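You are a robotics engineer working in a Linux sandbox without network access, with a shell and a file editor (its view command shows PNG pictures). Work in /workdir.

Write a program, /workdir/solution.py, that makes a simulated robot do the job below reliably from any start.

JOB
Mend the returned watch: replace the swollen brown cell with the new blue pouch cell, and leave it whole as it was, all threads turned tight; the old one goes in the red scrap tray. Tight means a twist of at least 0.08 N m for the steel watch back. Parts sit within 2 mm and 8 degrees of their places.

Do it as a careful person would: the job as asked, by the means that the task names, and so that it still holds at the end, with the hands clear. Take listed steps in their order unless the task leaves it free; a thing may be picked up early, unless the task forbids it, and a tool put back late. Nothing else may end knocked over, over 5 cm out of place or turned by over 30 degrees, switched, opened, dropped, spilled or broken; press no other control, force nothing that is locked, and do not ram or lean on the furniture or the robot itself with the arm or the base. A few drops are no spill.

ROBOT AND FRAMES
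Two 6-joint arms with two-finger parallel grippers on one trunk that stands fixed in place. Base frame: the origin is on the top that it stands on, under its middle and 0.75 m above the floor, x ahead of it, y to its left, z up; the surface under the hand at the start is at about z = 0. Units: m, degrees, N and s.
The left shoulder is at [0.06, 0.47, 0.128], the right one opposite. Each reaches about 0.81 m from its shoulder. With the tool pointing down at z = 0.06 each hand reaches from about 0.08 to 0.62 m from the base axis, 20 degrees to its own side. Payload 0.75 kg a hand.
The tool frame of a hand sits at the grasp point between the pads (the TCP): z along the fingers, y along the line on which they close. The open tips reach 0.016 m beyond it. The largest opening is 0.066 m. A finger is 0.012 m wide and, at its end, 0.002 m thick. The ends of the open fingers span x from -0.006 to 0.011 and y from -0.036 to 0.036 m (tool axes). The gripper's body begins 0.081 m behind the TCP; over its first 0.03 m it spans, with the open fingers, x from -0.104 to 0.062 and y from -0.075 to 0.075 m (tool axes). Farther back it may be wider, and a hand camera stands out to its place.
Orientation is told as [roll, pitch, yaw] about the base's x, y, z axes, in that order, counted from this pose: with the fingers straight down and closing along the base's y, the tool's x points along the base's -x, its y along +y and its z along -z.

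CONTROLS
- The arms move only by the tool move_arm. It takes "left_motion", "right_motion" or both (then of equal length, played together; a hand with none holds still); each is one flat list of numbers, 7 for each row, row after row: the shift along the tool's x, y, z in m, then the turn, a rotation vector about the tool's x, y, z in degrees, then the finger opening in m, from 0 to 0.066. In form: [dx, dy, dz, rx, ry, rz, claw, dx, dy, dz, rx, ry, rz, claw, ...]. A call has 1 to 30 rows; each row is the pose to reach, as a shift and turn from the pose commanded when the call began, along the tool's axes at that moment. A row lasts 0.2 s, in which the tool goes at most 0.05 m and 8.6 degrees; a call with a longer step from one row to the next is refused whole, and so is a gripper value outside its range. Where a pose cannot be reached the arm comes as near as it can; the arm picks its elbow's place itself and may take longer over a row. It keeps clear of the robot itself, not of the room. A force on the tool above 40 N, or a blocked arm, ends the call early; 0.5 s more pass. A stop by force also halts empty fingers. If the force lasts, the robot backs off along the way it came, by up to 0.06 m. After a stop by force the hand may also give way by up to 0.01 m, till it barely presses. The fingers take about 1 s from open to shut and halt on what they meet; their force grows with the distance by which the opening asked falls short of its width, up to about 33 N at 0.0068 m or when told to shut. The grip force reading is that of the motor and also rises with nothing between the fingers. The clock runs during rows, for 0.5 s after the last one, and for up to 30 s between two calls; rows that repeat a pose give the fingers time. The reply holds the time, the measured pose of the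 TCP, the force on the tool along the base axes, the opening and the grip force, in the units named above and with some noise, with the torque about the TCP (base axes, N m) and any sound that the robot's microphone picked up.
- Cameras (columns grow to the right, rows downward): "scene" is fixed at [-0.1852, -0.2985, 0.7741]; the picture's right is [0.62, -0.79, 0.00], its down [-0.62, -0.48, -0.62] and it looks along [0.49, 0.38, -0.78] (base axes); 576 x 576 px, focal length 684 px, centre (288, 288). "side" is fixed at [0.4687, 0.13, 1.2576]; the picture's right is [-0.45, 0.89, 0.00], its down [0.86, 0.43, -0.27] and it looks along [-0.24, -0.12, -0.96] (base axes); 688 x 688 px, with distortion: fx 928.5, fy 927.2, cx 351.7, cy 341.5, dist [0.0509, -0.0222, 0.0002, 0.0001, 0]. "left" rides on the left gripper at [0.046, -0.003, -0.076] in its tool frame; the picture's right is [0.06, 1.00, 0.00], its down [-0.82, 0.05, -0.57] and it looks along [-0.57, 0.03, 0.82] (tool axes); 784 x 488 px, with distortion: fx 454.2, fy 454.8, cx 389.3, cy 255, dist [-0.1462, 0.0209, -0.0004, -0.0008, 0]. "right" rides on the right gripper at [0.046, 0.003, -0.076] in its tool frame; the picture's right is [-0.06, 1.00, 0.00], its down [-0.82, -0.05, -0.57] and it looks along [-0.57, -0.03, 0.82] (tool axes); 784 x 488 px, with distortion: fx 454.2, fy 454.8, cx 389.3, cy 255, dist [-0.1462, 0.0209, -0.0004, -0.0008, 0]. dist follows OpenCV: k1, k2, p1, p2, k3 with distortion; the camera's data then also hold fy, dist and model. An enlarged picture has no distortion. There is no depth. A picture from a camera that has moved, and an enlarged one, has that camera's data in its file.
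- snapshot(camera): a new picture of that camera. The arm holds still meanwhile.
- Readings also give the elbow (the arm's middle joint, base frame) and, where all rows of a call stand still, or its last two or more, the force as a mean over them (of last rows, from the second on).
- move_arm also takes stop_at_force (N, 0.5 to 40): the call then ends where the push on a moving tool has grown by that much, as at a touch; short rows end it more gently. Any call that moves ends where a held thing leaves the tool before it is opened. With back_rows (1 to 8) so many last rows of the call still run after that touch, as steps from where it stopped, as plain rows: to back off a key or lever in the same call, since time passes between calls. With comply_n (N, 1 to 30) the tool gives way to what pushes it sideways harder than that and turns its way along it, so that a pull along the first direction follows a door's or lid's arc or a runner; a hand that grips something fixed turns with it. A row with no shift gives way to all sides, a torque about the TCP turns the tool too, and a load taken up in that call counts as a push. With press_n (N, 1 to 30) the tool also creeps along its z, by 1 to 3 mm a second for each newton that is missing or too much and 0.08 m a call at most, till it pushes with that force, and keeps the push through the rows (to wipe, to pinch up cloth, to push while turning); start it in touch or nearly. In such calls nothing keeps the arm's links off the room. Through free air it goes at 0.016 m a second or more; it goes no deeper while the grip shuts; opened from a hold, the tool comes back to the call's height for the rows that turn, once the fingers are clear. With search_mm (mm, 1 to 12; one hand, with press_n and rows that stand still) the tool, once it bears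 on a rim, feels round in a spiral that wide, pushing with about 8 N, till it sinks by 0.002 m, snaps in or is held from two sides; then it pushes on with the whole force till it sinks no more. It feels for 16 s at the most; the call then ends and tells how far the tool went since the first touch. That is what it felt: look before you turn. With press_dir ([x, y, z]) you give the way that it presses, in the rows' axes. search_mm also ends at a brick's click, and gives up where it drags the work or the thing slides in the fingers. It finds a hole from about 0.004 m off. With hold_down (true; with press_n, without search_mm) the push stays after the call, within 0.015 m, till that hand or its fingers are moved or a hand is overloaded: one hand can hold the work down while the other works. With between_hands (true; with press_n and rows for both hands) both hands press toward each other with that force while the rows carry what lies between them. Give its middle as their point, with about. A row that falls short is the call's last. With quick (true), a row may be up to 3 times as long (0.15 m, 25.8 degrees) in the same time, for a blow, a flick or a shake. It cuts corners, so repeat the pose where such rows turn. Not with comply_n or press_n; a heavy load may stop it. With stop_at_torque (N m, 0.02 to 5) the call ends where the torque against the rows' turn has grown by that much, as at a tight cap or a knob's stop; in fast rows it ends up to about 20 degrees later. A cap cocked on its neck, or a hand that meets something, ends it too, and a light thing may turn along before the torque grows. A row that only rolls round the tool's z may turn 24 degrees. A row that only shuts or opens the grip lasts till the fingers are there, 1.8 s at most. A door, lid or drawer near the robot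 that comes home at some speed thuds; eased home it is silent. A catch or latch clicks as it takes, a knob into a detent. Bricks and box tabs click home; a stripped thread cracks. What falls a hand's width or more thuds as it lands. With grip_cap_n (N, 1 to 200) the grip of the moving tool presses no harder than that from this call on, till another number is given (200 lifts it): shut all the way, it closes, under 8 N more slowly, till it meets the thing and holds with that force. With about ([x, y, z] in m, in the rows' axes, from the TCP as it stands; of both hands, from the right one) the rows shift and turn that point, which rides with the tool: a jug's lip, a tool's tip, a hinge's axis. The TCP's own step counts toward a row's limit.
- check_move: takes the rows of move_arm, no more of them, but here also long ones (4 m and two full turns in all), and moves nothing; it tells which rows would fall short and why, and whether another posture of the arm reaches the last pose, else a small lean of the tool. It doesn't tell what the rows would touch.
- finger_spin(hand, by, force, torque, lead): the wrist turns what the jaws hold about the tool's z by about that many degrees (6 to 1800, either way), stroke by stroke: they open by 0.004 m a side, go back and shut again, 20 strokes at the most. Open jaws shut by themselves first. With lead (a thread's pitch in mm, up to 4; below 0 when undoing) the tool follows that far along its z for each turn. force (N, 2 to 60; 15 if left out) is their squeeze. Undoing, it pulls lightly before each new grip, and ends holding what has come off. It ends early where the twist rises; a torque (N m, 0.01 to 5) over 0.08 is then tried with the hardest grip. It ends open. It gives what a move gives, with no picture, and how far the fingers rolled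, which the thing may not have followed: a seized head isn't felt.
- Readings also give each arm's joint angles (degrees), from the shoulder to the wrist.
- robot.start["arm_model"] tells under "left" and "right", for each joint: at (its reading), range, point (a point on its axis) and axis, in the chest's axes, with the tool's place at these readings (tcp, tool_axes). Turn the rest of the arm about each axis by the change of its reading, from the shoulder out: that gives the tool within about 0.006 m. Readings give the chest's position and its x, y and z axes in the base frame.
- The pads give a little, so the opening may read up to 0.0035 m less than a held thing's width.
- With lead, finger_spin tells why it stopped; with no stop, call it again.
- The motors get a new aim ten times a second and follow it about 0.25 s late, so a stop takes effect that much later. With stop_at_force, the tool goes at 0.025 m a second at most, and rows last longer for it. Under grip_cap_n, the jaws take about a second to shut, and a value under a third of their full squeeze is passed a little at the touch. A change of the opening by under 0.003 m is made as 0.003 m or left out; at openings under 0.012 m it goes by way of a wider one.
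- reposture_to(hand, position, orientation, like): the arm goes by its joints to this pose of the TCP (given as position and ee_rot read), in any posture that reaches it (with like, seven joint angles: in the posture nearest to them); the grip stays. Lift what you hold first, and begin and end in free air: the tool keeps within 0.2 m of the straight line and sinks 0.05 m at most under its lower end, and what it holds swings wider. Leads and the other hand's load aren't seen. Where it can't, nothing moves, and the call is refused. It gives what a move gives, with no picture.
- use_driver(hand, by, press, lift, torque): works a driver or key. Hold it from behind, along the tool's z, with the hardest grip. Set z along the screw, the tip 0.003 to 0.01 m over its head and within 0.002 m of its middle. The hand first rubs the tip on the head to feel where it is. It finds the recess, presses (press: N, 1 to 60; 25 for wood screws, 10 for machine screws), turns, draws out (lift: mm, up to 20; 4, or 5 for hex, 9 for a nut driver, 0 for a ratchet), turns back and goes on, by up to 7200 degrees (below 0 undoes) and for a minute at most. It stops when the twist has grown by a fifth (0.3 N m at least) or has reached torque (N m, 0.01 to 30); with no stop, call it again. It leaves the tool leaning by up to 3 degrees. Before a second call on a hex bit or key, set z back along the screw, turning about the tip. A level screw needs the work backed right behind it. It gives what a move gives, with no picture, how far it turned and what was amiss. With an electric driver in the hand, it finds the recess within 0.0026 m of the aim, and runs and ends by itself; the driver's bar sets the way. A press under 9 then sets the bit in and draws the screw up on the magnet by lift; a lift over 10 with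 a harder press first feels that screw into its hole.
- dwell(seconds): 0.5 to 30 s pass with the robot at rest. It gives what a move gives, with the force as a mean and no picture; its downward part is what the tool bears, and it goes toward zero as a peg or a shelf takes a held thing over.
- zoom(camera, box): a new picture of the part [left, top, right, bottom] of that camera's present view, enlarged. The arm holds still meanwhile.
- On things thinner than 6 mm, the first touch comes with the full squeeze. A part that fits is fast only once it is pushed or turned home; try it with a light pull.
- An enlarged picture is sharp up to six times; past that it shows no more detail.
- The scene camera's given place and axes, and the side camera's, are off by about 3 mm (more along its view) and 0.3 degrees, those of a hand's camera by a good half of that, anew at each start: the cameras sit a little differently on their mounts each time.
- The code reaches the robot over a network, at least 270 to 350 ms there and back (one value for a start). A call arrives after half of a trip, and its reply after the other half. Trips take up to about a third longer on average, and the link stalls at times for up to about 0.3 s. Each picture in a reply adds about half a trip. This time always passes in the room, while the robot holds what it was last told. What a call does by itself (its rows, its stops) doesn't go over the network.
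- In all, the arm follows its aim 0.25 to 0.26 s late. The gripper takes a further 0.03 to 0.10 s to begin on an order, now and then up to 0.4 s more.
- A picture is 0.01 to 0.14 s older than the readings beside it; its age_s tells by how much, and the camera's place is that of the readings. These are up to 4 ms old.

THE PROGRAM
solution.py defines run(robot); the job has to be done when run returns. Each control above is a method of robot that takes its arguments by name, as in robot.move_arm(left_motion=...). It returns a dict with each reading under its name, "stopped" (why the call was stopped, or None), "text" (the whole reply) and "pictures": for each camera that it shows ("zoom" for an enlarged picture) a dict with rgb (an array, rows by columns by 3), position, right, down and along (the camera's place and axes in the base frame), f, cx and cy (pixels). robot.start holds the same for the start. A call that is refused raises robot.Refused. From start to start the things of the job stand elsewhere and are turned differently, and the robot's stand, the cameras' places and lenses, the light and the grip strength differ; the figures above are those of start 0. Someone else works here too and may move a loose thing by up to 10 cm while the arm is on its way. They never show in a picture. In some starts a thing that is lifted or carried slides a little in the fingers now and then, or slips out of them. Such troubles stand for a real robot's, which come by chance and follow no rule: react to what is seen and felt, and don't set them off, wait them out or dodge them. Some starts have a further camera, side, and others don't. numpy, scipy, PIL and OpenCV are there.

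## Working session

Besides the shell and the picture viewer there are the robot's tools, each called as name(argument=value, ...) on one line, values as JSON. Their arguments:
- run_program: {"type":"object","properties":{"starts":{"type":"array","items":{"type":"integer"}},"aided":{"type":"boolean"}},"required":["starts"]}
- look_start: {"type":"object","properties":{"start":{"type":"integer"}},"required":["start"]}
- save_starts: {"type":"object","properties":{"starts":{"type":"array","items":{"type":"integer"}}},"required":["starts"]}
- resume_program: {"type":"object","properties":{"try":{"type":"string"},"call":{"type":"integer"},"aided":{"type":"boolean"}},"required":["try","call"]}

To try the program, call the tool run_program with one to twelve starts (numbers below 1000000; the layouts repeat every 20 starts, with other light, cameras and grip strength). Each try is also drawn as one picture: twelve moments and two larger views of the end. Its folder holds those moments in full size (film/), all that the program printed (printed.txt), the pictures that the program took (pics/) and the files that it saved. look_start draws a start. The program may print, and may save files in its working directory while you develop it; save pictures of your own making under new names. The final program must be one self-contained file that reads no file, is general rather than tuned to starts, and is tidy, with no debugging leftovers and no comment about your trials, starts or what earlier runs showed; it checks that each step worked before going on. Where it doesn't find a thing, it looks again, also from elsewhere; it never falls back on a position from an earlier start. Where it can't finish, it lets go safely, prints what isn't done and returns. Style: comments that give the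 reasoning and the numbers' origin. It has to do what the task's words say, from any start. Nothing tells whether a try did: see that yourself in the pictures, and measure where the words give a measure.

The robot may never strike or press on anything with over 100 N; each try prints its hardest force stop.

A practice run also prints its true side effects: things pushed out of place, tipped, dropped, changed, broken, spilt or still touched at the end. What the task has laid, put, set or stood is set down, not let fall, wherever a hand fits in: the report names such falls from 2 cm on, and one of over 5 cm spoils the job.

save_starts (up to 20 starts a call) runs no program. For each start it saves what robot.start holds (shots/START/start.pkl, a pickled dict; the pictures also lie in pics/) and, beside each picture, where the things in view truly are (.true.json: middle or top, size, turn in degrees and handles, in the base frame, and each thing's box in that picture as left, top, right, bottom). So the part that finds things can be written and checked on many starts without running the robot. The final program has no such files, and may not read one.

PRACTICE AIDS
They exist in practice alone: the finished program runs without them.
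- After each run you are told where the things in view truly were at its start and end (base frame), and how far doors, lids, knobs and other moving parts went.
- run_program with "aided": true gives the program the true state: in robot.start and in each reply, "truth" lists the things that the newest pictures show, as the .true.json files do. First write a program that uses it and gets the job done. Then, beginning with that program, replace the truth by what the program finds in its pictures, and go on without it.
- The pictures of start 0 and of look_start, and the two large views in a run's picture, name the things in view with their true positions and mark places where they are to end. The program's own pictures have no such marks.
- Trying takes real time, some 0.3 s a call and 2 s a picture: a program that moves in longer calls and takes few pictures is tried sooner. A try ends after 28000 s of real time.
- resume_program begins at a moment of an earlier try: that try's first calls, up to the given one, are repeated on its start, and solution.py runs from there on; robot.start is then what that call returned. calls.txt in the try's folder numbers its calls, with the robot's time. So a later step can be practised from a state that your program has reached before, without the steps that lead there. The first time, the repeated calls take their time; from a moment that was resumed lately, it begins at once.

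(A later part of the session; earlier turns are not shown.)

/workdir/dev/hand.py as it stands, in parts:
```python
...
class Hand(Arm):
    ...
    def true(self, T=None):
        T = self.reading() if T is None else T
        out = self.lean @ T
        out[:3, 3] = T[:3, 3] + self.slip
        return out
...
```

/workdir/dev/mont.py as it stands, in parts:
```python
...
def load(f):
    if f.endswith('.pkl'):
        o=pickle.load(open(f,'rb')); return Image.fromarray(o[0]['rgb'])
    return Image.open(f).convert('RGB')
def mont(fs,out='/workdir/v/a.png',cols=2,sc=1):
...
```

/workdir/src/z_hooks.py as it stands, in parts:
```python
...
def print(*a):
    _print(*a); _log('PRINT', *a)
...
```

```bash
cd /workdir; sed -n 360,700p src/e_job.py; cat src/z_hooks.py dev/x_turn.py
```

```text
        site = part.on
        self.straddle(self.use(hand), part, grip)
        self.clasp(hand, part)
        # The clip may take 25 N; on the back a hard pull would tear the case from its pins.
        if not self.pull(hand, (14,) if part is self.back else (14, 22, 29, 35)):
            part.lies(site, part.T)
            hand.release(part.opening)
            raise Trouble(f'the {part.name} does not come')
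        return hand

    def lower(self, hand, part, site, spot):
        """Bring the held part down onto a spot of the site.  In the watch it is lined up just
        over its guides, and a picture must show it between them; else it goes up again."""
        def goal(lift):
            return above(site.T @ spot, lift) @ inv(part.local)

        hand.cross(goal(0))
        self.arrive(hand, site)
        if site is self.tray:  # its rim is out of sight from inside it, so feel for its floor
            hand.move(goal(8), 40)
            return hand.move(goal(-3), 15, free=False)
        hand.go(goal(part.catch + 6), ROUGH, 3)
        self.look(hand, site, part)
        if site is not self.watch:
            return hand.go(goal(0.2), ROUGH, 3, free=False)
        for _ in range(4):
            for _ in range(3):
                hand.go(goal(part.catch + 1.2))
                self.look(hand, site, part)
                if (np.abs(gap(hand.T, goal(part.catch + 1.2))) < 1.5 * FINE * (1, 1, 2, 1, 1, 1)).all():
                    break
            hand.go(goal(part.perch + 0.2), tries=3, free=False)
            self.look(hand, site, part)
            if self.sits(part, site, spot):
                return
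            hand.move(above(hand.T, part.catch + 2), 15, free=False)
        raise Trouble(f'the {part.name} does not go in')

    def put(self, hand, part, site, spot):
        self.lower(hand, part, site, spot)
        part.lies(site, part.T)
        hand.release(part.opening)
        hand.move(above(hand.T, 10), 20)
        if site is self.tray:
            hand.rise_to(CRUISE)
        self.look(hand, site, part)

    def sits(self, part, site, spot):
        T = inv(site.T) @ part.T
        off = gap(spot, T)
        if site is self.tray:  # anywhere on its floor
            return (np.abs(T[:2, 3]) < (55, 40)).all() and off[2] < 12
        if site is self.rest:
            return norm(off[:2]) < 4 and tilt_of(T) < 8
        turned = abs(wrapped(off[5], part.period)) if part.period else 0
        return norm(off[:2]) < 1.2 and off[2] < 1.2 + part.perch and turned < 4 and tilt_of(T) < 4

    def bring(self, part, site, spots):
        """Move a part to one of the spots of a site."""
        self.recover(part)
        if part.on is site and any(self.sits(part, site, spot) for spot in spots):
            return
        hand = part.on if isinstance(part.on, Hand) else self.take(part, [site.T @ s for s in spots])
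        spot = min(spots, key=lambda spot: hand.strain(site.T @ spot @ inv(part.local)))
        self.put(hand, part, site, spot)
        if not self.sits(part, site, spot):
            raise Trouble(f'the {part.name} does not sit right')

    def lay_aside(self, part):
        """Onto free ribs of the rest: the back over two, the coil on one, and the clip astride
        one, its bridge being 5 mm over its feet."""
        others = [p.local[:2, 3] for p in self.parts if p.on is self.rest and p is not part]
        places = [(x, y) for x in (0, 50, -50) for y in (22, -22)]
        if part is self.back:
            places = [(56, 0), (-56, 0), (0, 0)]
        x, y = max((p for p in places if all(norm(p - other) > 40 for other in others)),
                   key=lambda p: norm(apply(self.rest.T, (*p, 0)) - self.right.shoulder))
        z, yaw = RIB - 5 * (part is self.clip), 0 if part is self.coil else 90
        self.bring(part, self.rest, [flat(x, y, z, yaw + turn) for turn in (0, 180)])

    # -------- strayed parts

    def room(self, points, part):
        """How far the points stay from everything on the bench but that part."""
        solids = [s for thing in self.sites + self.parts if thing is not part for s in thing.solids()]
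        hulls = [(cv2.convexHull(np.float32(s[:, :2])), s[:, 2].max()) for s in solids]
        return min(max(-cv2.pointPolygonTest(hull, (x, y), True), z - top)
                   for hull, top in hulls for x, y, z in points)

    def loose_grips(self, part, pitch=0.0):
        """Grips through the middle of a part that lies anyhow, the best first: with room for
        the fingers, closing nearly level, and if that allows it across the usual sides."""
        yaws = part.yaws[0] + np.arange(0, 360, 90 if part.period else 15)
        axes = [flat(yaw=yaw)[:3, 1] for yaw in yaws] + [(0, 0, 1), (0, 0, -1)]
        ranked = []
        for number, axis in enumerate(axes):
            x, y, z = part.T[:3, :3] @ axis
            slope = np.degrees(np.arcsin(np.clip(z, -1, 1)))
            tool = (flat(*(part.T @ part.middle)[:3, 3], np.degrees(np.arctan2(-x, y)))
                    @ pose(turn=(slope, 0, 0)) @ tips_at(0, 0, -1.2, 0, pitch))
            grip = inv(part.T) @ tool
            # The fingers' outer sides, 2 and 8 mm above their ends, opened 3 mm a side.
            fingers = [TIP + (along, s * (part.span(grip) / 2 + out), -up) for s in (1, -1)
                       for along in (-5, 5) for out, up in ((3, 2), (6, 2), (9, 8))]
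            merit = min(self.room(apply(tool, fingers), part), 1) - abs(slope) / 10 + (number in (0, 2))
            ranked += [(merit, grip)] * (abs(slope) < 36)
        return [grip for _, grip in sorted(ranked, key=lambda entry: -entry[0])]

    def bare_place(self, part):
        """Bench with room for the fingers: beside the rest, toward the robot rather than the
        leaflet, and as far from the mast and the shoulder as the pitched hand needs."""
        rest = self.rest.T[:2, 3]
        places = [(x, y) for x in range(0, int(max(rest[0], 150)), 10) for y in range(-300, -100, 10)
                  if norm((x, y)) > 180 and norm((x, y) - self.right.shoulder[:2]) > 240]
        for x, y in sorted(places, key=lambda place: norm(place - rest)):
            if self.room([(x, y, -100)], part) > 35:
                return flat(x, y)
        raise Stuck('there is no bare place on the bench')

    def set_down(self, hand, part, tool):
        """Lower the hand in that attitude till the part has surely landed, and let go."""
        hand.cross(tool)
        foot = apply(tool @ part.local, part.corners)[:, 2].min()
        hand.move(above(tool, 6 - foot), 30)
        hand.move(above(tool, -3 - foot), 10, free=False)
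        part.lose()
        hand.release(part.opening + 4)
        hand.rise_to(CRUISE)

    def shift(self, part):
        """Take a part that lies badly to bare bench, or the swollen cell straight to the tray.
        A tumbled clip is gripped there with the hand pitched in and let go with it pitched out:
        65 degrees tip it onto its next face, and keep the hand's body 45 mm up."""
        place = self.tray.T if part is self.old else self.bare_place(part)
        lined_up = norm(gap(part.T, place)[:2]) < 25 and abs(part.T[0, 0]) > 0.9
        grips = self.loose_grips(part, -25 if lined_up and not part.face_up else 0)
        for grip, hand in itertools.product(grips, (self.right, self.left)):
            by_its_ends = abs(grip[0, 1]) > 0.9
            yaw = -90 * np.sign(hand.shoulder[1]) if by_its_ends or part.face_up else 0
            tool = tips_at(*place[:2, 3], 0, yaw, 40 * (by_its_ends and not part.face_up))
            if hand.strain(part.T @ grip) < 135 and hand.strain(tool) < np.inf:
                self.straddle(self.use(hand), part, grip, spare=6)
                self.clasp(hand, part)
                self.pull(hand, (14,))
                return self.set_down(hand, part, tool)
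        raise Stuck(f'no hand reaches the {part.name}')

    def recover(self, part):
        """Find a part that has strayed, and see to it that it can be taken the usual way."""
        for _ in range(10):
            if not part.lost:
                return
            self.find_part(part)
            if part is self.old and self.sits(part, self.tray, flat(z=TRAY_FLOOR)):
                return
            if tilt_of(part.T) < 12:
                off = wrapped(heading(self.loose_grips(part)[0]) - part.yaws[0], 180)
                if not part.period:  # a round part can be taken from any side
                    part.local = part.local @ flat(yaw=off)
                if not part.period or abs(off) < 45:
                    return
            part.lost = True
            self.shift(part)
        raise Stuck(f'the {part.name} does not come to lie right')

    # -------- the steps

    def survey(self):
        for hand in self.left, self.right:
            hand.take_command()
            hand.move(flat(min(240 - hand.T[0, 3], 0)) @ hand.T)  # back from the leaflet
            self.park(hand)
            hand.find_fingers()
        self.find_site(self.use(self.left), self.tray)
        self.find_site(self.use(self.right), self.rest)
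        self.find_new_cell(self.right)
        self.find_site(self.right, self.watch)
        for part in self.old, self.clip, self.coil, self.back:
            part.on, part.local = self.watch, part.seat
        self.watch.model = holder_model(shut=False)

    def over_back(self, yaw):
        return flat(*self.watch.T[:2, 3], self.back.seat[2, 3]) @ self.grip_on(self.back, yaw)

    def on_thread(self):
        return self.back.on is self.watch and self.sits(self.back, self.watch, self.back.seat)

    def take_back(self, hand, yaw):
        """Let go of the back, and grip it anew with the hand at that heading."""
        hand.release(self.back.opening)
        hand.roll(yaw - heading(hand.T), 8)
        hand.go(self.over_back(yaw), FINE * (2, 2, 2, 1, 1, 4))
        hand.grip(0, self.back.force)

    def unscrew(self):
        hand, back = self.right, self.back
        self.recover(back)
        if not self.on_thread():
            return
        self.straddle(self.use(hand), back, self.grip_on(back, STROKE[0] - yaw_of(back.T)))
        if self.shut_height is None:
            self.shut_height = back.local[2, 3]
        if not self.strokes:
            hand.grip(0, 200)
            hand.roll(10, 2)  # this breaks it loose; so short a slip would do no harm
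        while self.strokes < 10:
            if self.strokes >= 5:  # the thread is a turn and a half long
                self.clasp(hand, back)
                back.lies(hand, flat(*back.T[:2, 3], THREAD_START, heading(hand.T) - back.yaws[0]))
                if self.pull(hand, (14,)):
                    return
                back.lies(self.watch, back.T)
            if self.strokes:
                self.take_back(hand, STROKE[0])
            if hand.roll(STROKE[1] - heading(hand.T), 6, stop_at_torque=0.2):
                raise Trouble('the back sticks in its thread')
            self.strokes += 1
        raise Stuck('the back does not come off')

    def press_clip(self):
        """Two fingertips, one on each side of the peg, push ever harder till it is home."""
        clip = self.clip
        self.bring(clip, self.watch, [clip.seat])
        hand = self.use(self.right)
        for depth in 10, 16, 22, 28, 28:
            bridge = flat(*clip.T[:3, 3], yaw_of(clip.T)) @ tips_at(0, 0, 6.42, 90)
            hand.grip(16)
            hand.go(above(bridge, 4), ROUGH)
            hand.go(above(bridge, 1.5))
            hand.move(above(bridge, -depth), 20, free=False)
            hand.send([hand.slack()])
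            hand.move(above(bridge, 6), 20)
            hand.grip(clip.opening)
            self.look(hand, self.watch, clip)
            # It snaps as it takes.  Unheard, only the hardest push is trusted.
            snapped = self.link.heard and 'snap' in self.link.heard[-1]
            if clip.local[2, 3] < clip.seat[2, 3] + 0.8 and (snapped or depth == 28):
                return
        raise Trouble('the clip does not go home')

    def twist(self, hand):
        """The torque against turning clockwise, as a mean of three readings."""
        readings = []
        for _ in range(3):
            hand.send([hand.aim])
            readings.append(hand.value('ft_torque')[2])
        return np.mean(readings)

    def screw_on(self):
        back = self.back
        start = back.seat @ flat(yaw=STROKE[1] - back.yaws[0] - yaw_of(self.watch.T))
        self.recover(back)
        if self.on_thread():
            hand = self.use(self.right)
            self.straddle(hand, back, self.grip_on(back, STROKE[1] - yaw_of(back.T)))
            self.clasp(hand, back)
        else:
            hand = back.on if isinstance(back.on, Hand) else self.take(back, [self.watch.T @ start])
            self.lower(hand, back, self.watch, start)
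            hand.move(above(self.watch.T @ start, -1) @ inv(back.local), 10, free=False)
        back.lies(self.watch, self.watch.T @ back.seat)
        hand.held = None
        for _ in range(9):
            if hand.roll(STROKE[0] - STROKE[1], 4.2, stop_at_torque=0.12):
                break
            self.take_back(hand, STROKE[1])
        hand.release(back.opening)
        self.look(hand, self.watch, back)
        if abs(back.local[2, 3] - self.shut_height) > 0.5:
            raise Stuck('the back does not go down its thread')

    def tighten(self):
        hand, back = self.right, self.back
        hand.go(self.over_back(heading(hand.T)) @ flat(-TIP[0]), FINE * (2, 2, 2, 1, 1, 4))
        hand.grip(0, 200)
        for _ in range(25):
            hand.send([hand.aim @ flat(TIP[0], yaw=0.8) @ flat(-TIP[0])] * 2)
            twist = self.twist(hand)
            if twist > 0.22:
                break
        hand.claw = back.opening
        hand.send([hand.aim])
        if twist <= 0.22:
            raise Trouble('the back does not get tight')
        print(f'the back is tight at {twist:.2f} N m')

    def steps(self):
        watch, tray = self.watch, self.tray
        return [
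            ('find the watch, the rest and the tray', self.survey),
            ('unscrew the back', self.unscrew),
            ('lay the back aside', lambda: self.lay_aside(self.back)),
            ('take out the coil', lambda: self.lay_aside(self.coil)),
            ('take out the clip', lambda: self.lay_aside(self.clip)),
            ('put the swollen cell in the tray',
             lambda: self.bring(self.old, tray, [flat(z=TRAY_FLOOR, yaw=a) for a in (0, 90, 180, 270)])),
            ('put in the new cell', lambda: self.bring(self.new, watch, [self.new.seat])),
            ('put back the clip', self.press_clip),
            ('put back the coil', lambda: self.bring(self.coil, watch, [self.coil.seat])),
            ('screw on the back', self.screw_on),
            ('tighten the back', self.tighten)]

    def mend(self):
        steps = self.steps()
        try:
            while steps:
                for _ in range(6):
                    try:
                        steps[0][1]()
                        break
                    except Trouble as why:
                        print(f'{steps[0][0]}: {why}')
                        for hand in self.right, self.left:
                            if hand.claw == 0 and not hand.held:
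                                hand.claw = min(hand.opening + 10, OPEN)
                                hand.send([hand.slack()] * 4)
                else:
                    raise Stuck('six tries have failed')
                steps.pop(0)
        except Stuck as why:
            print(f'Giving up: {why}.  Not done: {"; ".join(name for name, _ in steps)}.')
        else:
            print('The watch is mended.')
        if self.working:
            self.working.release(OPEN)
            self.working.cross(self.working.T, 120)


def run(robot):
    Job(robot).mend()


# ======== development hooks
import pickle, time, sys, functools, traceback, os
np.set_printoptions(precision=2, suppress=True, linewidth=200)
_LOG = None; _JOB = None; _N = [0]; _REC = []
def _log(*a):
    t = _JOB.link.readings['clock'] if _JOB else 0
    _LOG.write('%6.1f ' % t + ' '.join(str(x) for x in a) + '\n'); _LOG.flush()
_print = print
def print(*a):
    _print(*a); _log('PRINT', *a)
def _wrap(cls, name, before=None, after=None):
    f = getattr(cls, name)
    @functools.wraps(f)
    def g(self, *a, **k):
        if before: before(self, *a, **k)
        r = f(self, *a, **k)
        if after: after(self, r, *a, **k)
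        return r
    setattr(cls, name, g)
def _nm(a): return [getattr(x, 'name', getattr(x, 'side', None)) for x in a if hasattr(x, 'name') or hasattr(x, 'side')]
def _p(T): return '%s %s' % (T[:3, 3], turn_of(T))
_NAMES = {}
_locate = locate
def locate(view, model, guesses, reach, turns, doubt, tries=4):
    t0 = time.process_time(); fits = _locate(view, model, guesses, reach, turns, doubt, tries); f = fits[0]
    name = next((t.name for t in [_JOB.watch, _JOB.rest, _JOB.tray] + _JOB.parts if t.model.edges is model.edges or getattr(t, 'tumbled', None) is model), 'other')
    g = guesses[len(guesses) // 2]
    _log('   fit', 'pic%d' % getattr(view, 'n', -1), name, 'r%g share %.2f n%d weak %.2f' % (reach, f.share, f.count, f.weakest), 'off', gap(np.eye(4), inv(g) @ f.X), 'next %.2f' % (fits[1].share if len(fits) > 1 else 0), '%.1fs' % (time.process_time() - t0))
    im = getattr(view, 'im', None)
    if im is None: im = view.im = view.rgb.copy()
    for u in model.seen(view, f.X)[1]: cv2.circle(im, tuple((u * 16).astype(int)), 20, (0, 255, 0) if f.share > .62 else (255, 0, 255), -1, cv2.LINE_AA, 4)
    cv2.imwrite('o%03d.jpg' % getattr(view, 'n', 0), im[..., ::-1], [1, 80])
    return fits
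def _pic(self, v, *a):
    _N[0] += 1; v.n = _N[0]
_wrap(Link, 'picture', after=_pic)
def _hpic(self, v, *a):
    pickle.dump(dict(jpg=cv2.imencode('.jpg', v.rgb, [1, 95])[1], focal=v.focal, centre=v.centre, dist=v.dist, pose=v.pose, mount=self.mount, opening=self.opening, things={t.name: t.T for t in [_JOB.watch, _JOB.rest, _JOB.tray] + _JOB.parts if t.local is not None}), open('v%03d.pkl' % v.n, 'wb'))
_wrap(Hand, 'picture', after=_hpic)
def _call(self, r, control, **k):
    if control == 'move_arm':
        s = 'left' if 'left_motion' in k else 'right'
        ex = ' | '.join(l for l in r['text'].split('\n') if not l.startswith(('left_', 'right_', 'chest', 'clock')) and l.strip())
        ex = ' | '.join(l for l in ex.split(' | ') if 'joints allow' not in l and 'stops so far' not in l)
        if ex: _log('   TEXT', ex[:200])
_wrap(Link, 'call', after=_call)
def _sent(self, r, *a, **k):
    q = self.joints(); _REC.append(dict(t=self.link.readings['clock'], side=self.side, q=q, lead=self.chain.inverse(self.aim, q) - q, J=self.chain.forward(q)[1], F=self.value('contact_force'), M=self.value('ft_torque'), fr=self.friction(self.reading()), w=self.opening))
_wrap(Arm, 'send', after=_sent)
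def _b(self, *a, **k): self._n0 = len(_REC)
_wrap(Hand, 'go', _b, lambda self, r, goal, *a, **k: _log('  go', len(_REC) - self._n0, 'err', gap(goal, self.T), 'tipz %.1f' % apply(self.T, TIP)[2], 'F', self.value('contact_force')))
_wrap(Hand, 'move', None, lambda self, r, goal, *a, **k: _log('  move', self.side[0], self.T[:3, 3].round(), 'err', gap(goal, self.T)[:3], 'F', self.value('contact_force'), 'sag', self.learnt[:3, 0], self.learnt[:3, 1]))
_wrap(Hand, 'grip', None, lambda self, r, *a, **k: _log('  grip', a, 'w %.1f f %.1f' % (self.opening, self.value('grasp_force'))))
_wrap(Hand, 'roll', None, lambda self, r, *a, **k: _log('  roll', a, 'head %.0f w %.1f' % (heading(self.T), self.opening), self.value('contact_force'), self.value('ft_torque')))
_wrap(Job, 'look', None, lambda self, r, hand, site, part: _log('  look', part.name, 'in site', _p(inv(site.T) @ part.T) if site else _p(part.T), 'in hand ' + _p(DOWN @ pose(-TIP) @ part.local) if part.on is hand else ''))
_wrap(Job, 'read_label', None, lambda self, r, hand: _log('  label', 'yaw %.0f' % yaw_of(self.new.T)))
_wrap(Job, 'twist', None, lambda self, r, hand: _log('  twist %.3f' % r))
for _n in 'survey unscrew take put press_clip screw_on tighten find_site find_part park shift set_down'.split():
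    _wrap(Job, _n, (lambda n: lambda self, *a, **k: _log(n.upper(), *_nm(a), 'real %.0f' % (time.time() - _T0)))(_n))
def run(robot):
    global _LOG, _JOB, _T0
    _T0 = time.time(); _LOG = open('log.txt', 'w')
    _JOB = Job(robot)
    try: _JOB.mend()
    except Exception: _log(traceback.format_exc()); raise
    finally: pickle.dump(_REC, open('rec.pkl', 'wb')); _log('END real %.0f' % (time.time() - _T0))

def _blob(job, hand, at):
    view = hand.picture(at, 35)
    top = view.overhead(inv(view.pose) @ flat(*at[:2]), 5, 70, 0.5)
    w = top.planes[WARM]; m = ((w < np.median(w[top.hidden == 0]) - 0.17) & (w > np.median(w[top.hidden == 0]) - 0.6) & (top.hidden == 0)).astype(np.uint8)
    m = cv2.morphologyEx(m, cv2.MORPH_OPEN, np.ones((3, 3), np.uint8))
    c = max(cv2.findContours(m, cv2.RETR_EXTERNAL, cv2.CHAIN_APPROX_NONE)[0], key=cv2.contourArea)
    (u, v), (a, b), ang = cv2.minAreaRect(c)
    if a < b: a, b, ang = b, a, ang + 90
    T = flat(at[0] + (u - 70) / 2, at[1] - (v - 70) / 2, 0, wrapped(-ang, 180))
    _log('  blob pic%d' % view.n, T[:2, 3], '%.0f  %.1f x %.1f' % (yaw_of(T), a / 2, b / 2))
    return T
def _exp(job):
    hand, clip = job.right, job.clip
    job.take(clip, [job.watch.T @ clip.seat])
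    place = job.bare_place(clip); _log('place', place[:2, 3])
    job.set_down(hand, clip, tips_at(*place[:2, 3], 0, 90, 0))
    for k in range(6):
        job.overlook(hand, *clip.T[:2, 3], 90)
        v = hand.picture(); job.sight(hand, job.rest, v, 20)
        T = _blob(job, hand, clip.T[:3, 3])
        grip = tips_at(0, 0, 3, 90, -25)
        hand.cross(T @ grip); hand.grip(40)
        hand.go(above(T @ grip, 16), ROUGH, 2)
        T = _blob(job, hand, T[:3, 3])
        hand.go(T @ grip, ROUGH, 3, free=False)
        hand.grip(0, 8); clip.lies(hand, T); hand.held = clip; clip.width = 30
        job.pull(hand, (14,))
        if k == 5: break
        job.set_down(hand, clip, tips_at(*place[:2, 3], 0, 90, 40))
        _log('elbow', hand.value('elbow'), hand.value('joint angles'))
    rng = np.random.default_rng(int(abs(job.rest.T[0, 3]) * 1000))
    hand.cross(job.rest.T @ flat(rng.uniform(25, 75) * np.sign(-job.back.local[0, 3] + 1e-3), rng.uniform(-35, 35)) @ flat(yaw=-yaw_of(job.rest.T)) @ tips_at(0, 0, 0, rng.uniform(20, 110)))
    clip.lose(); hand.release(OPEN)
    job.overlook(hand, *clip.T[:2, 3], 90)
    v = hand.picture(); job.sight(hand, job.rest, v, 20); hand.picture(clip.T[:3, 3] * (1, 1, 0), 40)
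_steps = Job.steps
Job.steps = lambda self: _steps(self)[:4] + [('exp', lambda: _exp(self))]
```

```bash
cd /workdir; ls shots | tr '\n' ' '; cat dev/mont.py; ls shots/0 shots/0/pics
```

```text
0 1 10 11 12 13 14 15 16 17 18 19 2 3 4 5 6 7 8 9 import sys,pickle
from PIL import Image, ImageDraw
import numpy as np
def load(f):
    if f.endswith('.pkl'):
        o=pickle.load(open(f,'rb')); return Image.fromarray(o[0]['rgb'])
    return Image.open(f).convert('RGB')
def mont(fs,out='/workdir/v/a.png',cols=2,sc=1):
    ims=[load(f) if isinstance(f,str) else Image.fromarray(f) for f in fs]
    w=int(max(i.width for i in ims)*sc); h=int(max(i.height for i in ims)*sc)
    M=Image.new('RGB',(w*cols,h*((len(ims)+cols-1)//cols)))
    for k,i in enumerate(ims):
        i=i.resize((int(i.width*sc),int(i.height*sc)),Image.LANCZOS)
        if isinstance(fs[k],str): ImageDraw.Draw(i).text((3,3),'/'.join(fs[k].split('/')[-3:]),fill=(255,255,0))
        M.paste(i,(w*(k%cols),h*(k//cols)))
    M.save(out)
if __name__=='__main__':
    mont(sys.argv[3:],cols=int(sys.argv[1]),sc=float(sys.argv[2]))
shots/0:
pics
start.pkl

shots/0/pics:
000_left.json
000_left.png
000_left.true.json
000_right.json
000_right.png
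000_right.true.json
000_scene.json
000_scene.png
000_scene.true.json
000_side.json
000_side.png
000_side.true.json
```

```bash
cd /workdir; python3 dev/mont.py 3 0.8 shots/0/pics/000_scene.png shots/3/pics/000_scene.png shots/7/pics/000_scene.png shots/10/pics/000_scene.png shots/14/pics/000_scene.png shots/17/pics/000_scene.png; python3 - <<'E'
import json,glob
for s in range(20):
    d={}
    for f in glob.glob(f'shots/{s}/pics/*.true.json'):
        j=json.load(open(f))
        for t in (j if isinstance(j,list) else j.get('things',j)):
            d[t['name']]=t
    if s==0: print(list(d)); 
    print(s,' | '.join('%s %s %s'%(k[:10],[round(1e3*v) for v in (t.get('middle') or t.get('top'))[:2]],round(t.get('turn',0))) for k,t in d.items() if any(w in k for w in('holder','rest','tray','leaf','card','instr'))))
E
```

```text
['blue pouch cell', 'round watch case', 'steel watch back', 'red scrap tray', 'repair leaflet', 'small blue parts rest']Traceback (most recent call last):
  File "<stdin>", line 9, in <module>
  File "<stdin>", line 9, in <genexpr>
TypeError: 'NoneType' object is not subscriptable
```

View /workdir/v/a.png

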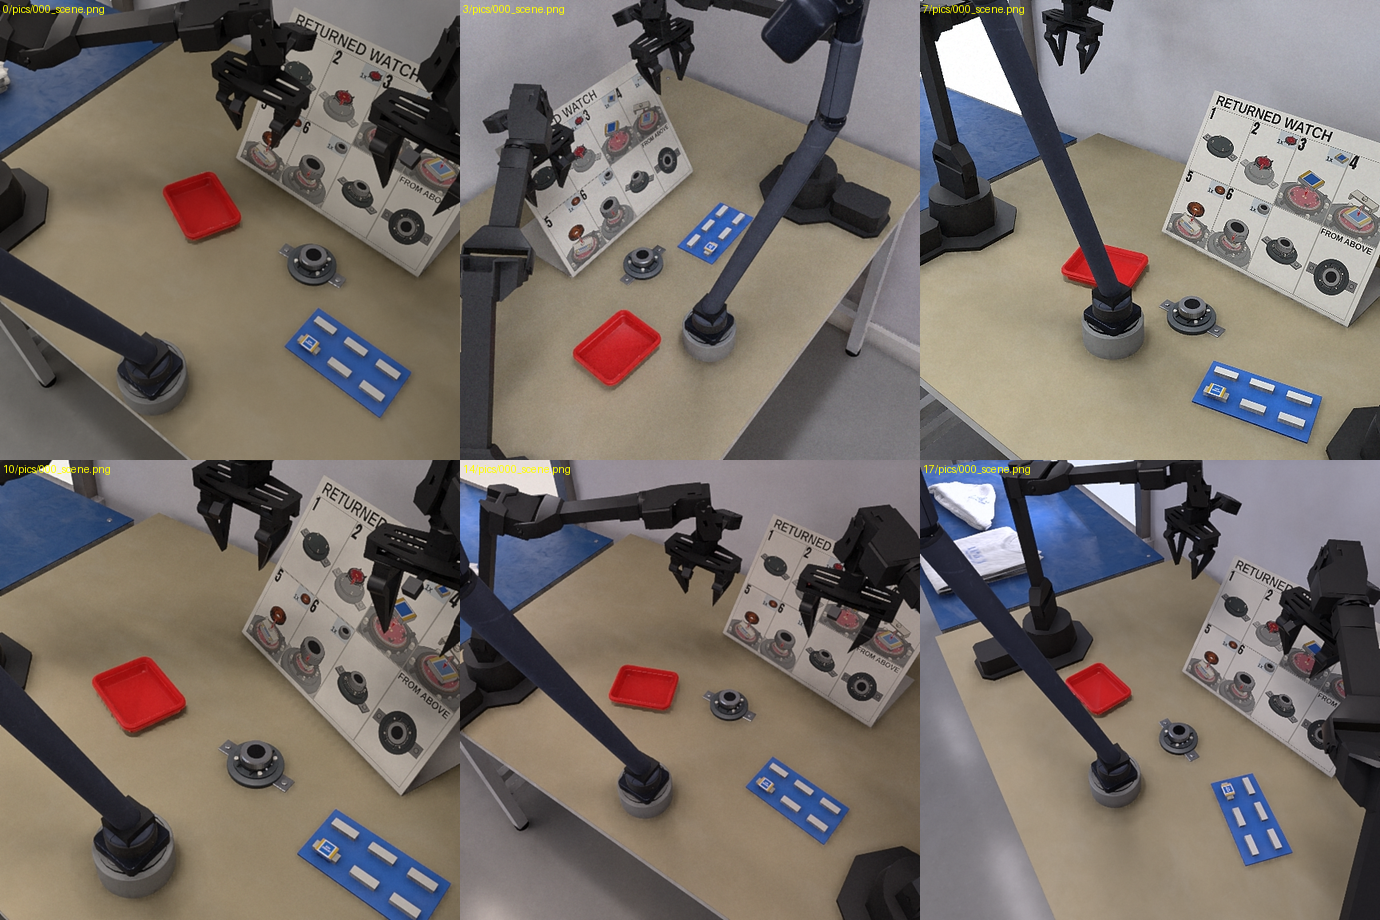

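```bash
cd /workdir; python3 - <<'E'
import json,glob
for s in range(20):
    d={}
    for f in glob.glob(f'shots/{s}/pics/*.true.json'):
        j=json.load(open(f))
        for t in (j if isinstance(j,list) else j.get('things',j)):
            d[t['name']]=t
    if s==0: print(d['repair leaflet'])
    def p(t):
        for k in t:
            if k.startswith(('mid','top','cen','pos')): return [round(1e3*v) for v in t[k][:2]]
    def tu(t):
        for k in t:
            if k.startswith(('turn','yaw')): return round(t[k])
    print(s,' | '.join('%s %s %s'%(k.split()[-1],p(d[k]),tu(d[k])) for k in ('round watch case','small blue parts rest','red scrap tray','repair leaflet') if k in d))
E
```

```text
{'name': 'repair leaflet', 'centre': [0.523, -0.026, 0.133], 'size': [0.42, 0.193, 0.265], 'yaw': -96.0, 'tilt': 0, 'foot_top_z': [0.0, 0.265], 'box': [-33, 117, 584, 538]}
0 case [320, -70] -90 | rest [205, -206] -93 | tray [300, 159] -117 | leaflet [523, -26] -96
1 case [170, 30] -90 | rest [124, -162] -75 | tray [166, 228] -101 | leaflet [408, 141] -96
2 case [170, 30] -90 | rest [157, -154] -110 | tray [93, 171] -70 | leaflet [411, 13] -107
3 case [220, -70] -90 | rest [153, -240] -88 | tray [118, 124] -94 | leaflet [410, -163] -89
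4 case [170, 30] -90 | rest [143, -199] -63 | tray [96, 169] -104 | leaflet [425, 112] -71
5 case [270, -20] -90 | rest [249, -228] -132 | tray [201, 133] -65 | leaflet [488, -153] -85
6 case [170, -70] -90 | rest [193, -303] -94 | tray [139, 98] -77 | leaflet [427, -170] -106
7 case [120, -70] -90 | rest [36, -250] -76 | tray [120, 128] -72 | leaflet [374, -84] -94
8 case [170, 30] -90 | rest [201, -201] -82 | tray [76, 240] -111 | leaflet [430, 34] -101
9 case [120, 30] -90 | rest [143, -176] -100 | tray [12, 196] -61 | leaflet [362, -3] -77
10 case [220, -20] -90 | rest [184, -236] -91 | tray [205, 206] -107 | leaflet [465, -43] -109
11 case [220, -70] -90 | rest [102, -155] -97 | tray [131, 67] -78 | leaflet [429, -82] -95
12 case [120, -20] -90 | rest [74, -259] -79 | tray [101, 179] -122 | leaflet [369, -17] -103
13 case [170, -20] -90 | rest [166, -268] -121 | tray [192, 165] -67 | leaflet [386, 86] -89
14 case [270, -20] -90 | rest [149, -238] -98 | tray [200, 158] -68 | leaflet [517, -111] -101
15 case [270, -20] -90 | rest [169, -175] -87 | tray [151, 136] -107 | leaflet [496, -115] -95
16 case [170, 30] -90 | rest [143, -190] -125 | tray [74, 167] -114 | leaflet [425, -51] -94
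17 case [170, 30] -90 | rest [182, -190] -106 | tray [86, 245] -82 | leaflet [429, 11] -79
18 case [270, 30] -90 | rest [202, -164] -56 | tray [201, 216] -102 | leaflet [496, -82] -78
19 case [270, -20] -90 | rest [207, -192] -122 | tray [166, 180] -75 | leaflet [530, -14] -75
```

```bash
cd /workdir; cat dev/cal.py dev/q4.py; for d in runs/029*; do echo $d; grep -E "blob|place" $d/log.txt | tr '\n' ';'; ls $d/v*.pkl | tail -2 | tr '\n' ' '; echo; done
```

```text
import sys,pickle,glob,re; sys.path.insert(0,'dev')
from prog import *
np.set_printoptions(precision=2,suppress=True,linewidth=200)
def load(d,n):
    p=pickle.load(open(f'{d}/v{n:03d}.pkl','rb')); v=View(cv2.imdecode(p['jpg'],1),p['focal'],p['centre'],p['dist']); v.pose=p['pose']
    v.hidden=v.cover([apply(inv(p['mount']),s) for s in finger_solids(p['opening'])]); v.p=p; return v
def looks(runs):
  for d in sorted(sum([glob.glob(f'runs/{a}_*') for a in runs],[])):
    L=open(d+'/log.txt').read().split('\n'); sec=None; seen={}
    for i,l in enumerate(L):
        m=re.match(r'\s*[\d.]+ (TAKE|PUT|UNSCREW|PRESS_CLIP|SCREW_ON) (.*?) ?real',l)
        if m: sec=m.group(1)+' '+m.group(2).replace('right ','').replace('left ',''); seen[sec]=seen.get(sec,0)+1; sec+=str(seen[sec])
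        if ' look ' in l: yield d,int(re.search(r'pic(\d+)',L[i-1]).group(1)),sec,'in hand' in l
def anchor(v,name,model,parts):
    f=v.hidden; v.hidden=f|v.cover([apply(inv(v.pose)@T,s) for m,T in parts for s in m.solids])
    fit=locate(v,model,[inv(v.pose)@v.p['things'][name]],5,[0],(2,2,2,.5,.5,1),3)[0]; v.hidden=f; return fit
if __name__=='__main__':
  W,R=holder_model(False),rest_model()
  M={'coil':coil_model(),'clip':clip_model(),'back':back_model(),'swollen cell':cell_model(False),'new cell':cell_model(True)}
  cases={'TAKE coil1':('coil','watch',27.9),'TAKE coil2':('coil','parts rest',12),'TAKE clip1':('clip','watch',21.43),'TAKE clip2':('clip','parts rest',7),'UNSCREW 1':('back','watch',19.3),'TAKE swollen cell1':('swollen cell','watch',21.43),'TAKE new cell1':('new cell','parts rest',12),'PUT back parts rest1':('back','parts rest',12)}
  out={}
  for d,n,sec,held in looks(sys.argv[1:]):
    if sec not in cases or held: continue
    name,site,z=cases[sec]; v=load(d,n); m=M[name]; T=v.p['things'][name]
    S=anchor(v,site,W if site=='watch' else R,[(m,T)]).X
    X=S@inv(v.p['things'][site])@T
    fit=locate(v,m,[X],7,[0],(3,3,3,4,4,6 if name not in('coil','back') else .01))[0]; free=inv(S)@fit.X
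    # level and at its true height, free in x, y, yaw
    f=refine(v,m,S@flat(*free[:2,3],z,yaw_of(free)),(3,3,.001,.001,.001,6 if name not in('coil','back') else .01),10); loc=inv(S)@f.X
    e,uv,nr=m.seen(v,f.X); sh,tr=nearest_edges(v,e,uv,nr,5)
    k=((v.pixels(apply(f.X,e['point']+.1*e['normal']))-uv)*nr).sum(1)*10
    o=out.setdefault(sec,dict(z=[],xy=[],xyf=[],g={})); o['z'].append(free[2,3]-z); o['xy'].append(loc[:2,3]); o['xyf'].append(free[:2,3])
    for g in np.unique(e['number']):
        s=(e['number']==g)&(tr>.3)
        if s.sum()>3: o['g'].setdefault(g,[]).append(np.median(sh[s]/k[s]))
  for sec,o in out.items():
    print('%-22s dz %.2f sd %.2f'%(sec,np.median(o['z']),np.std(o['z'])), 'xy',np.median(o['xy'],0),'free',np.median(o['xyf'],0),{int(g):round(float(np.median(r)),2) for g,r in o['g'].items()})
from cal import *
import time
class R: pass
clip=Part('clip', clip_model(), 180, seat=21.43, catch=5.0, perch=1.35, tips=3.0,yaws=(90, -90), spare=8, force=200, tumbled=tumbled_clip_model())
v=load('runs/027_start210',50); x,y=v.p['things']['clip'][:2,3]; im=v.rgb.copy(); best=None
for model,turns in clip.postures():
    for tile in (x,y,6),(x+100,y,6),(x-100,y,6):
        t0=time.time(); fs=locate(v,model,[inv(v.pose)@flat(*tile)],55,turns,(5,5,6,10,10,8),4)
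        for f in fs[:2]:
            T=v.pose@f.X; print(len(turns),'%.1fs'%(time.time()-t0),'%.2f %d %.2f'%(f.share,f.count,f.weakest),T[:3,3],Rotation.from_matrix(T[:3,:3]).as_euler('xyz',degrees=True))
            if best is None or f.share>best[0].share: best=f,model
f,model=best
im=cv2.resize(im,None,fx=4,fy=4,interpolation=cv2.INTER_CUBIC); o=im.copy()
uv=model.seen(v,f.X)[1]
for u in uv: cv2.circle(o,tuple(((u+.5)*4).astype(int)),2,(0,255,0),-1)
c=(uv.mean(0)*4).astype(int); sl=np.s_[max(c[1]-200,0):c[1]+200,max(c[0]-300,0):c[0]+300]
cv2.imwrite('v/a.png',np.hstack([im[sl],o[sl]])[...,::-1])
runs/029_start400
 306.3 place [ 130. -210.]; 336.4   blob pic30 [ 131.36 -208.13] 0  32.0 x 12.0; 352.5   blob pic31 [ 132.11 -210.63] 0  30.5 x 12.0; 385.3   blob pic33 [ 141.46 -219.3 ] 0  33.5 x 12.5; 399.9   blob pic34 [ 140.21 -222.8 ] 0  31.5 x 12.0; 432.4   blob pic36 [ 138.14 -203.32] 0  33.0 x 12.5; 448.0   blob pic37 [ 138.14 -206.32] 0  31.0 x 12.0; 480.8   blob pic39 [ 138.78 -204.07] 0  33.0 x 12.0; 496.9   blob pic40 [ 138.78 -207.07] 0  31.0 x 12.0; 531.1   blob pic42 [ 136.05 -201.84] 1  33.0 x 12.4; 547.1   blob pic43 [ 136.03 -204.29] 2  31.4 x 12.2; 580.1   blob pic45 [ 140.16 -201.8 ] 0  32.5 x 12.0; 596.1   blob pic46 [ 140.37 -204.55] 1  31.6 x 12.0;runs/029_start400/v047.pkl runs/029_start400/v048.pkl 
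runs/029_start403
 300.2 place [  70. -230.]; 329.5   blob pic30 [  69.81 -226.23] -1  33.0 x 12.2; 343.3   blob pic31 [  72.81 -231.98] 0  30.0 x 11.5; 371.1   blob pic33 [  69.65 -246.75] 7  34.2 x 10.3; 398.6   blob pic34 [  68.01 -248.92] 7  14.2 x 3.7;runs/029_start403/v038.pkl runs/029_start403/v039.pkl 
runs/029_start407
 281.2 place [ 110. -220.]; 309.4   blob pic30 [ 108.88 -222.81] 0  32.0 x 12.0; 324.7   blob pic31 [ 108.13 -220.31] 0  30.5 x 12.0; 359.0   blob pic33 [ 104.47 -240.85] 0  32.0 x 13.5; 372.4   blob pic34 [ 104.22 -239.1 ] 0  31.5 x 12.5; 406.4   blob pic36 [ 105.75 -220.98] -1  32.7 x 12.8; 420.5   blob pic37 [ 104.27 -219.48] -1  32.1 x 12.5; 454.7   blob pic39 [ 102.33 -223.22] 0  32.5 x 13.0; 468.7   blob pic40 [ 101.33 -220.97] 0  32.0 x 12.5; 503.5   blob pic42 [ 103.13 -222.83] 0  32.5 x 13.0; 517.4   blob pic43 [ 101.63 -221.58] 0  32.0 x 12.5; 551.9   blob pic45 [ 104.46 -222.68] 0  32.5 x 13.0; 565.8   blob pic46 [ 103.21 -220.93] 0  31.5 x 12.5;runs/029_start407/v047.pkl runs/029_start407/v048.pkl 
runs/029_start411
 319.6 place [  20. -180.]; 344.1   blob pic30 [  17.36 -178.8 ] 0  30.0 x 12.0; 364.6   blob pic31 [  16.61 -178.13] -1  30.7 x 12.3;runs/029_start411/v035.pkl runs/029_start411/v036.pkl 
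runs/029_start412
 337.2 place [ 140. -150.]; 360.1   blob pic30 [ 143.15 -149.25] -1  30.7 x 12.2; 371.0   blob pic31 [ 143.65 -149.25] 0  31.0 x 12.0; 403.9   blob pic33 [ 154.02 -161.6 ] -2  31.7 x 13.7; 414.7   blob pic34 [ 154.52 -162.1 ] 0  32.0 x 12.0; 447.4   blob pic36 [ 153.83 -145.3 ] -2  31.6 x 14.4; 459.8   blob pic37 [ 154.33 -146.05] 0  32.0 x 12.5; 491.9   blob pic39 [ 155.26 -143.92] -2  31.8 x 14.3; 502.4   blob pic40 [ 155.79 -144.64] -1  32.2 x 12.1; 535.1   blob pic42 [ 154.73 -142.07] -1  31.2 x 14.4; 547.4   blob pic43 [ 155.23 -143.07] 0  32.0 x 12.0; 580.4   blob pic45 [ 156.81 -144.37] -3  31.8 x 14.4; 591.1   blob pic46 [ 157.36 -145.33] -2  32.2 x 12.2;runs/029_start412/v047.pkl runs/029_start412/v048.pkl 
```

```bash
cd /workdir; cat > dev/r1.py <<'E'
from cal import *
ims=[]
for d,n in [('runs/029_start400',48),('runs/029_start407',48),('runs/029_start412',48),('runs/029_start400',47),('runs/029_start407',47),('runs/029_start412',47)]:
    v=load(d,n); ims.append(v.rgb)
from mont import mont
mont(ims,cols=3,sc=0.62)
E
python3 dev/r1.py
```

```text
(no output)
```

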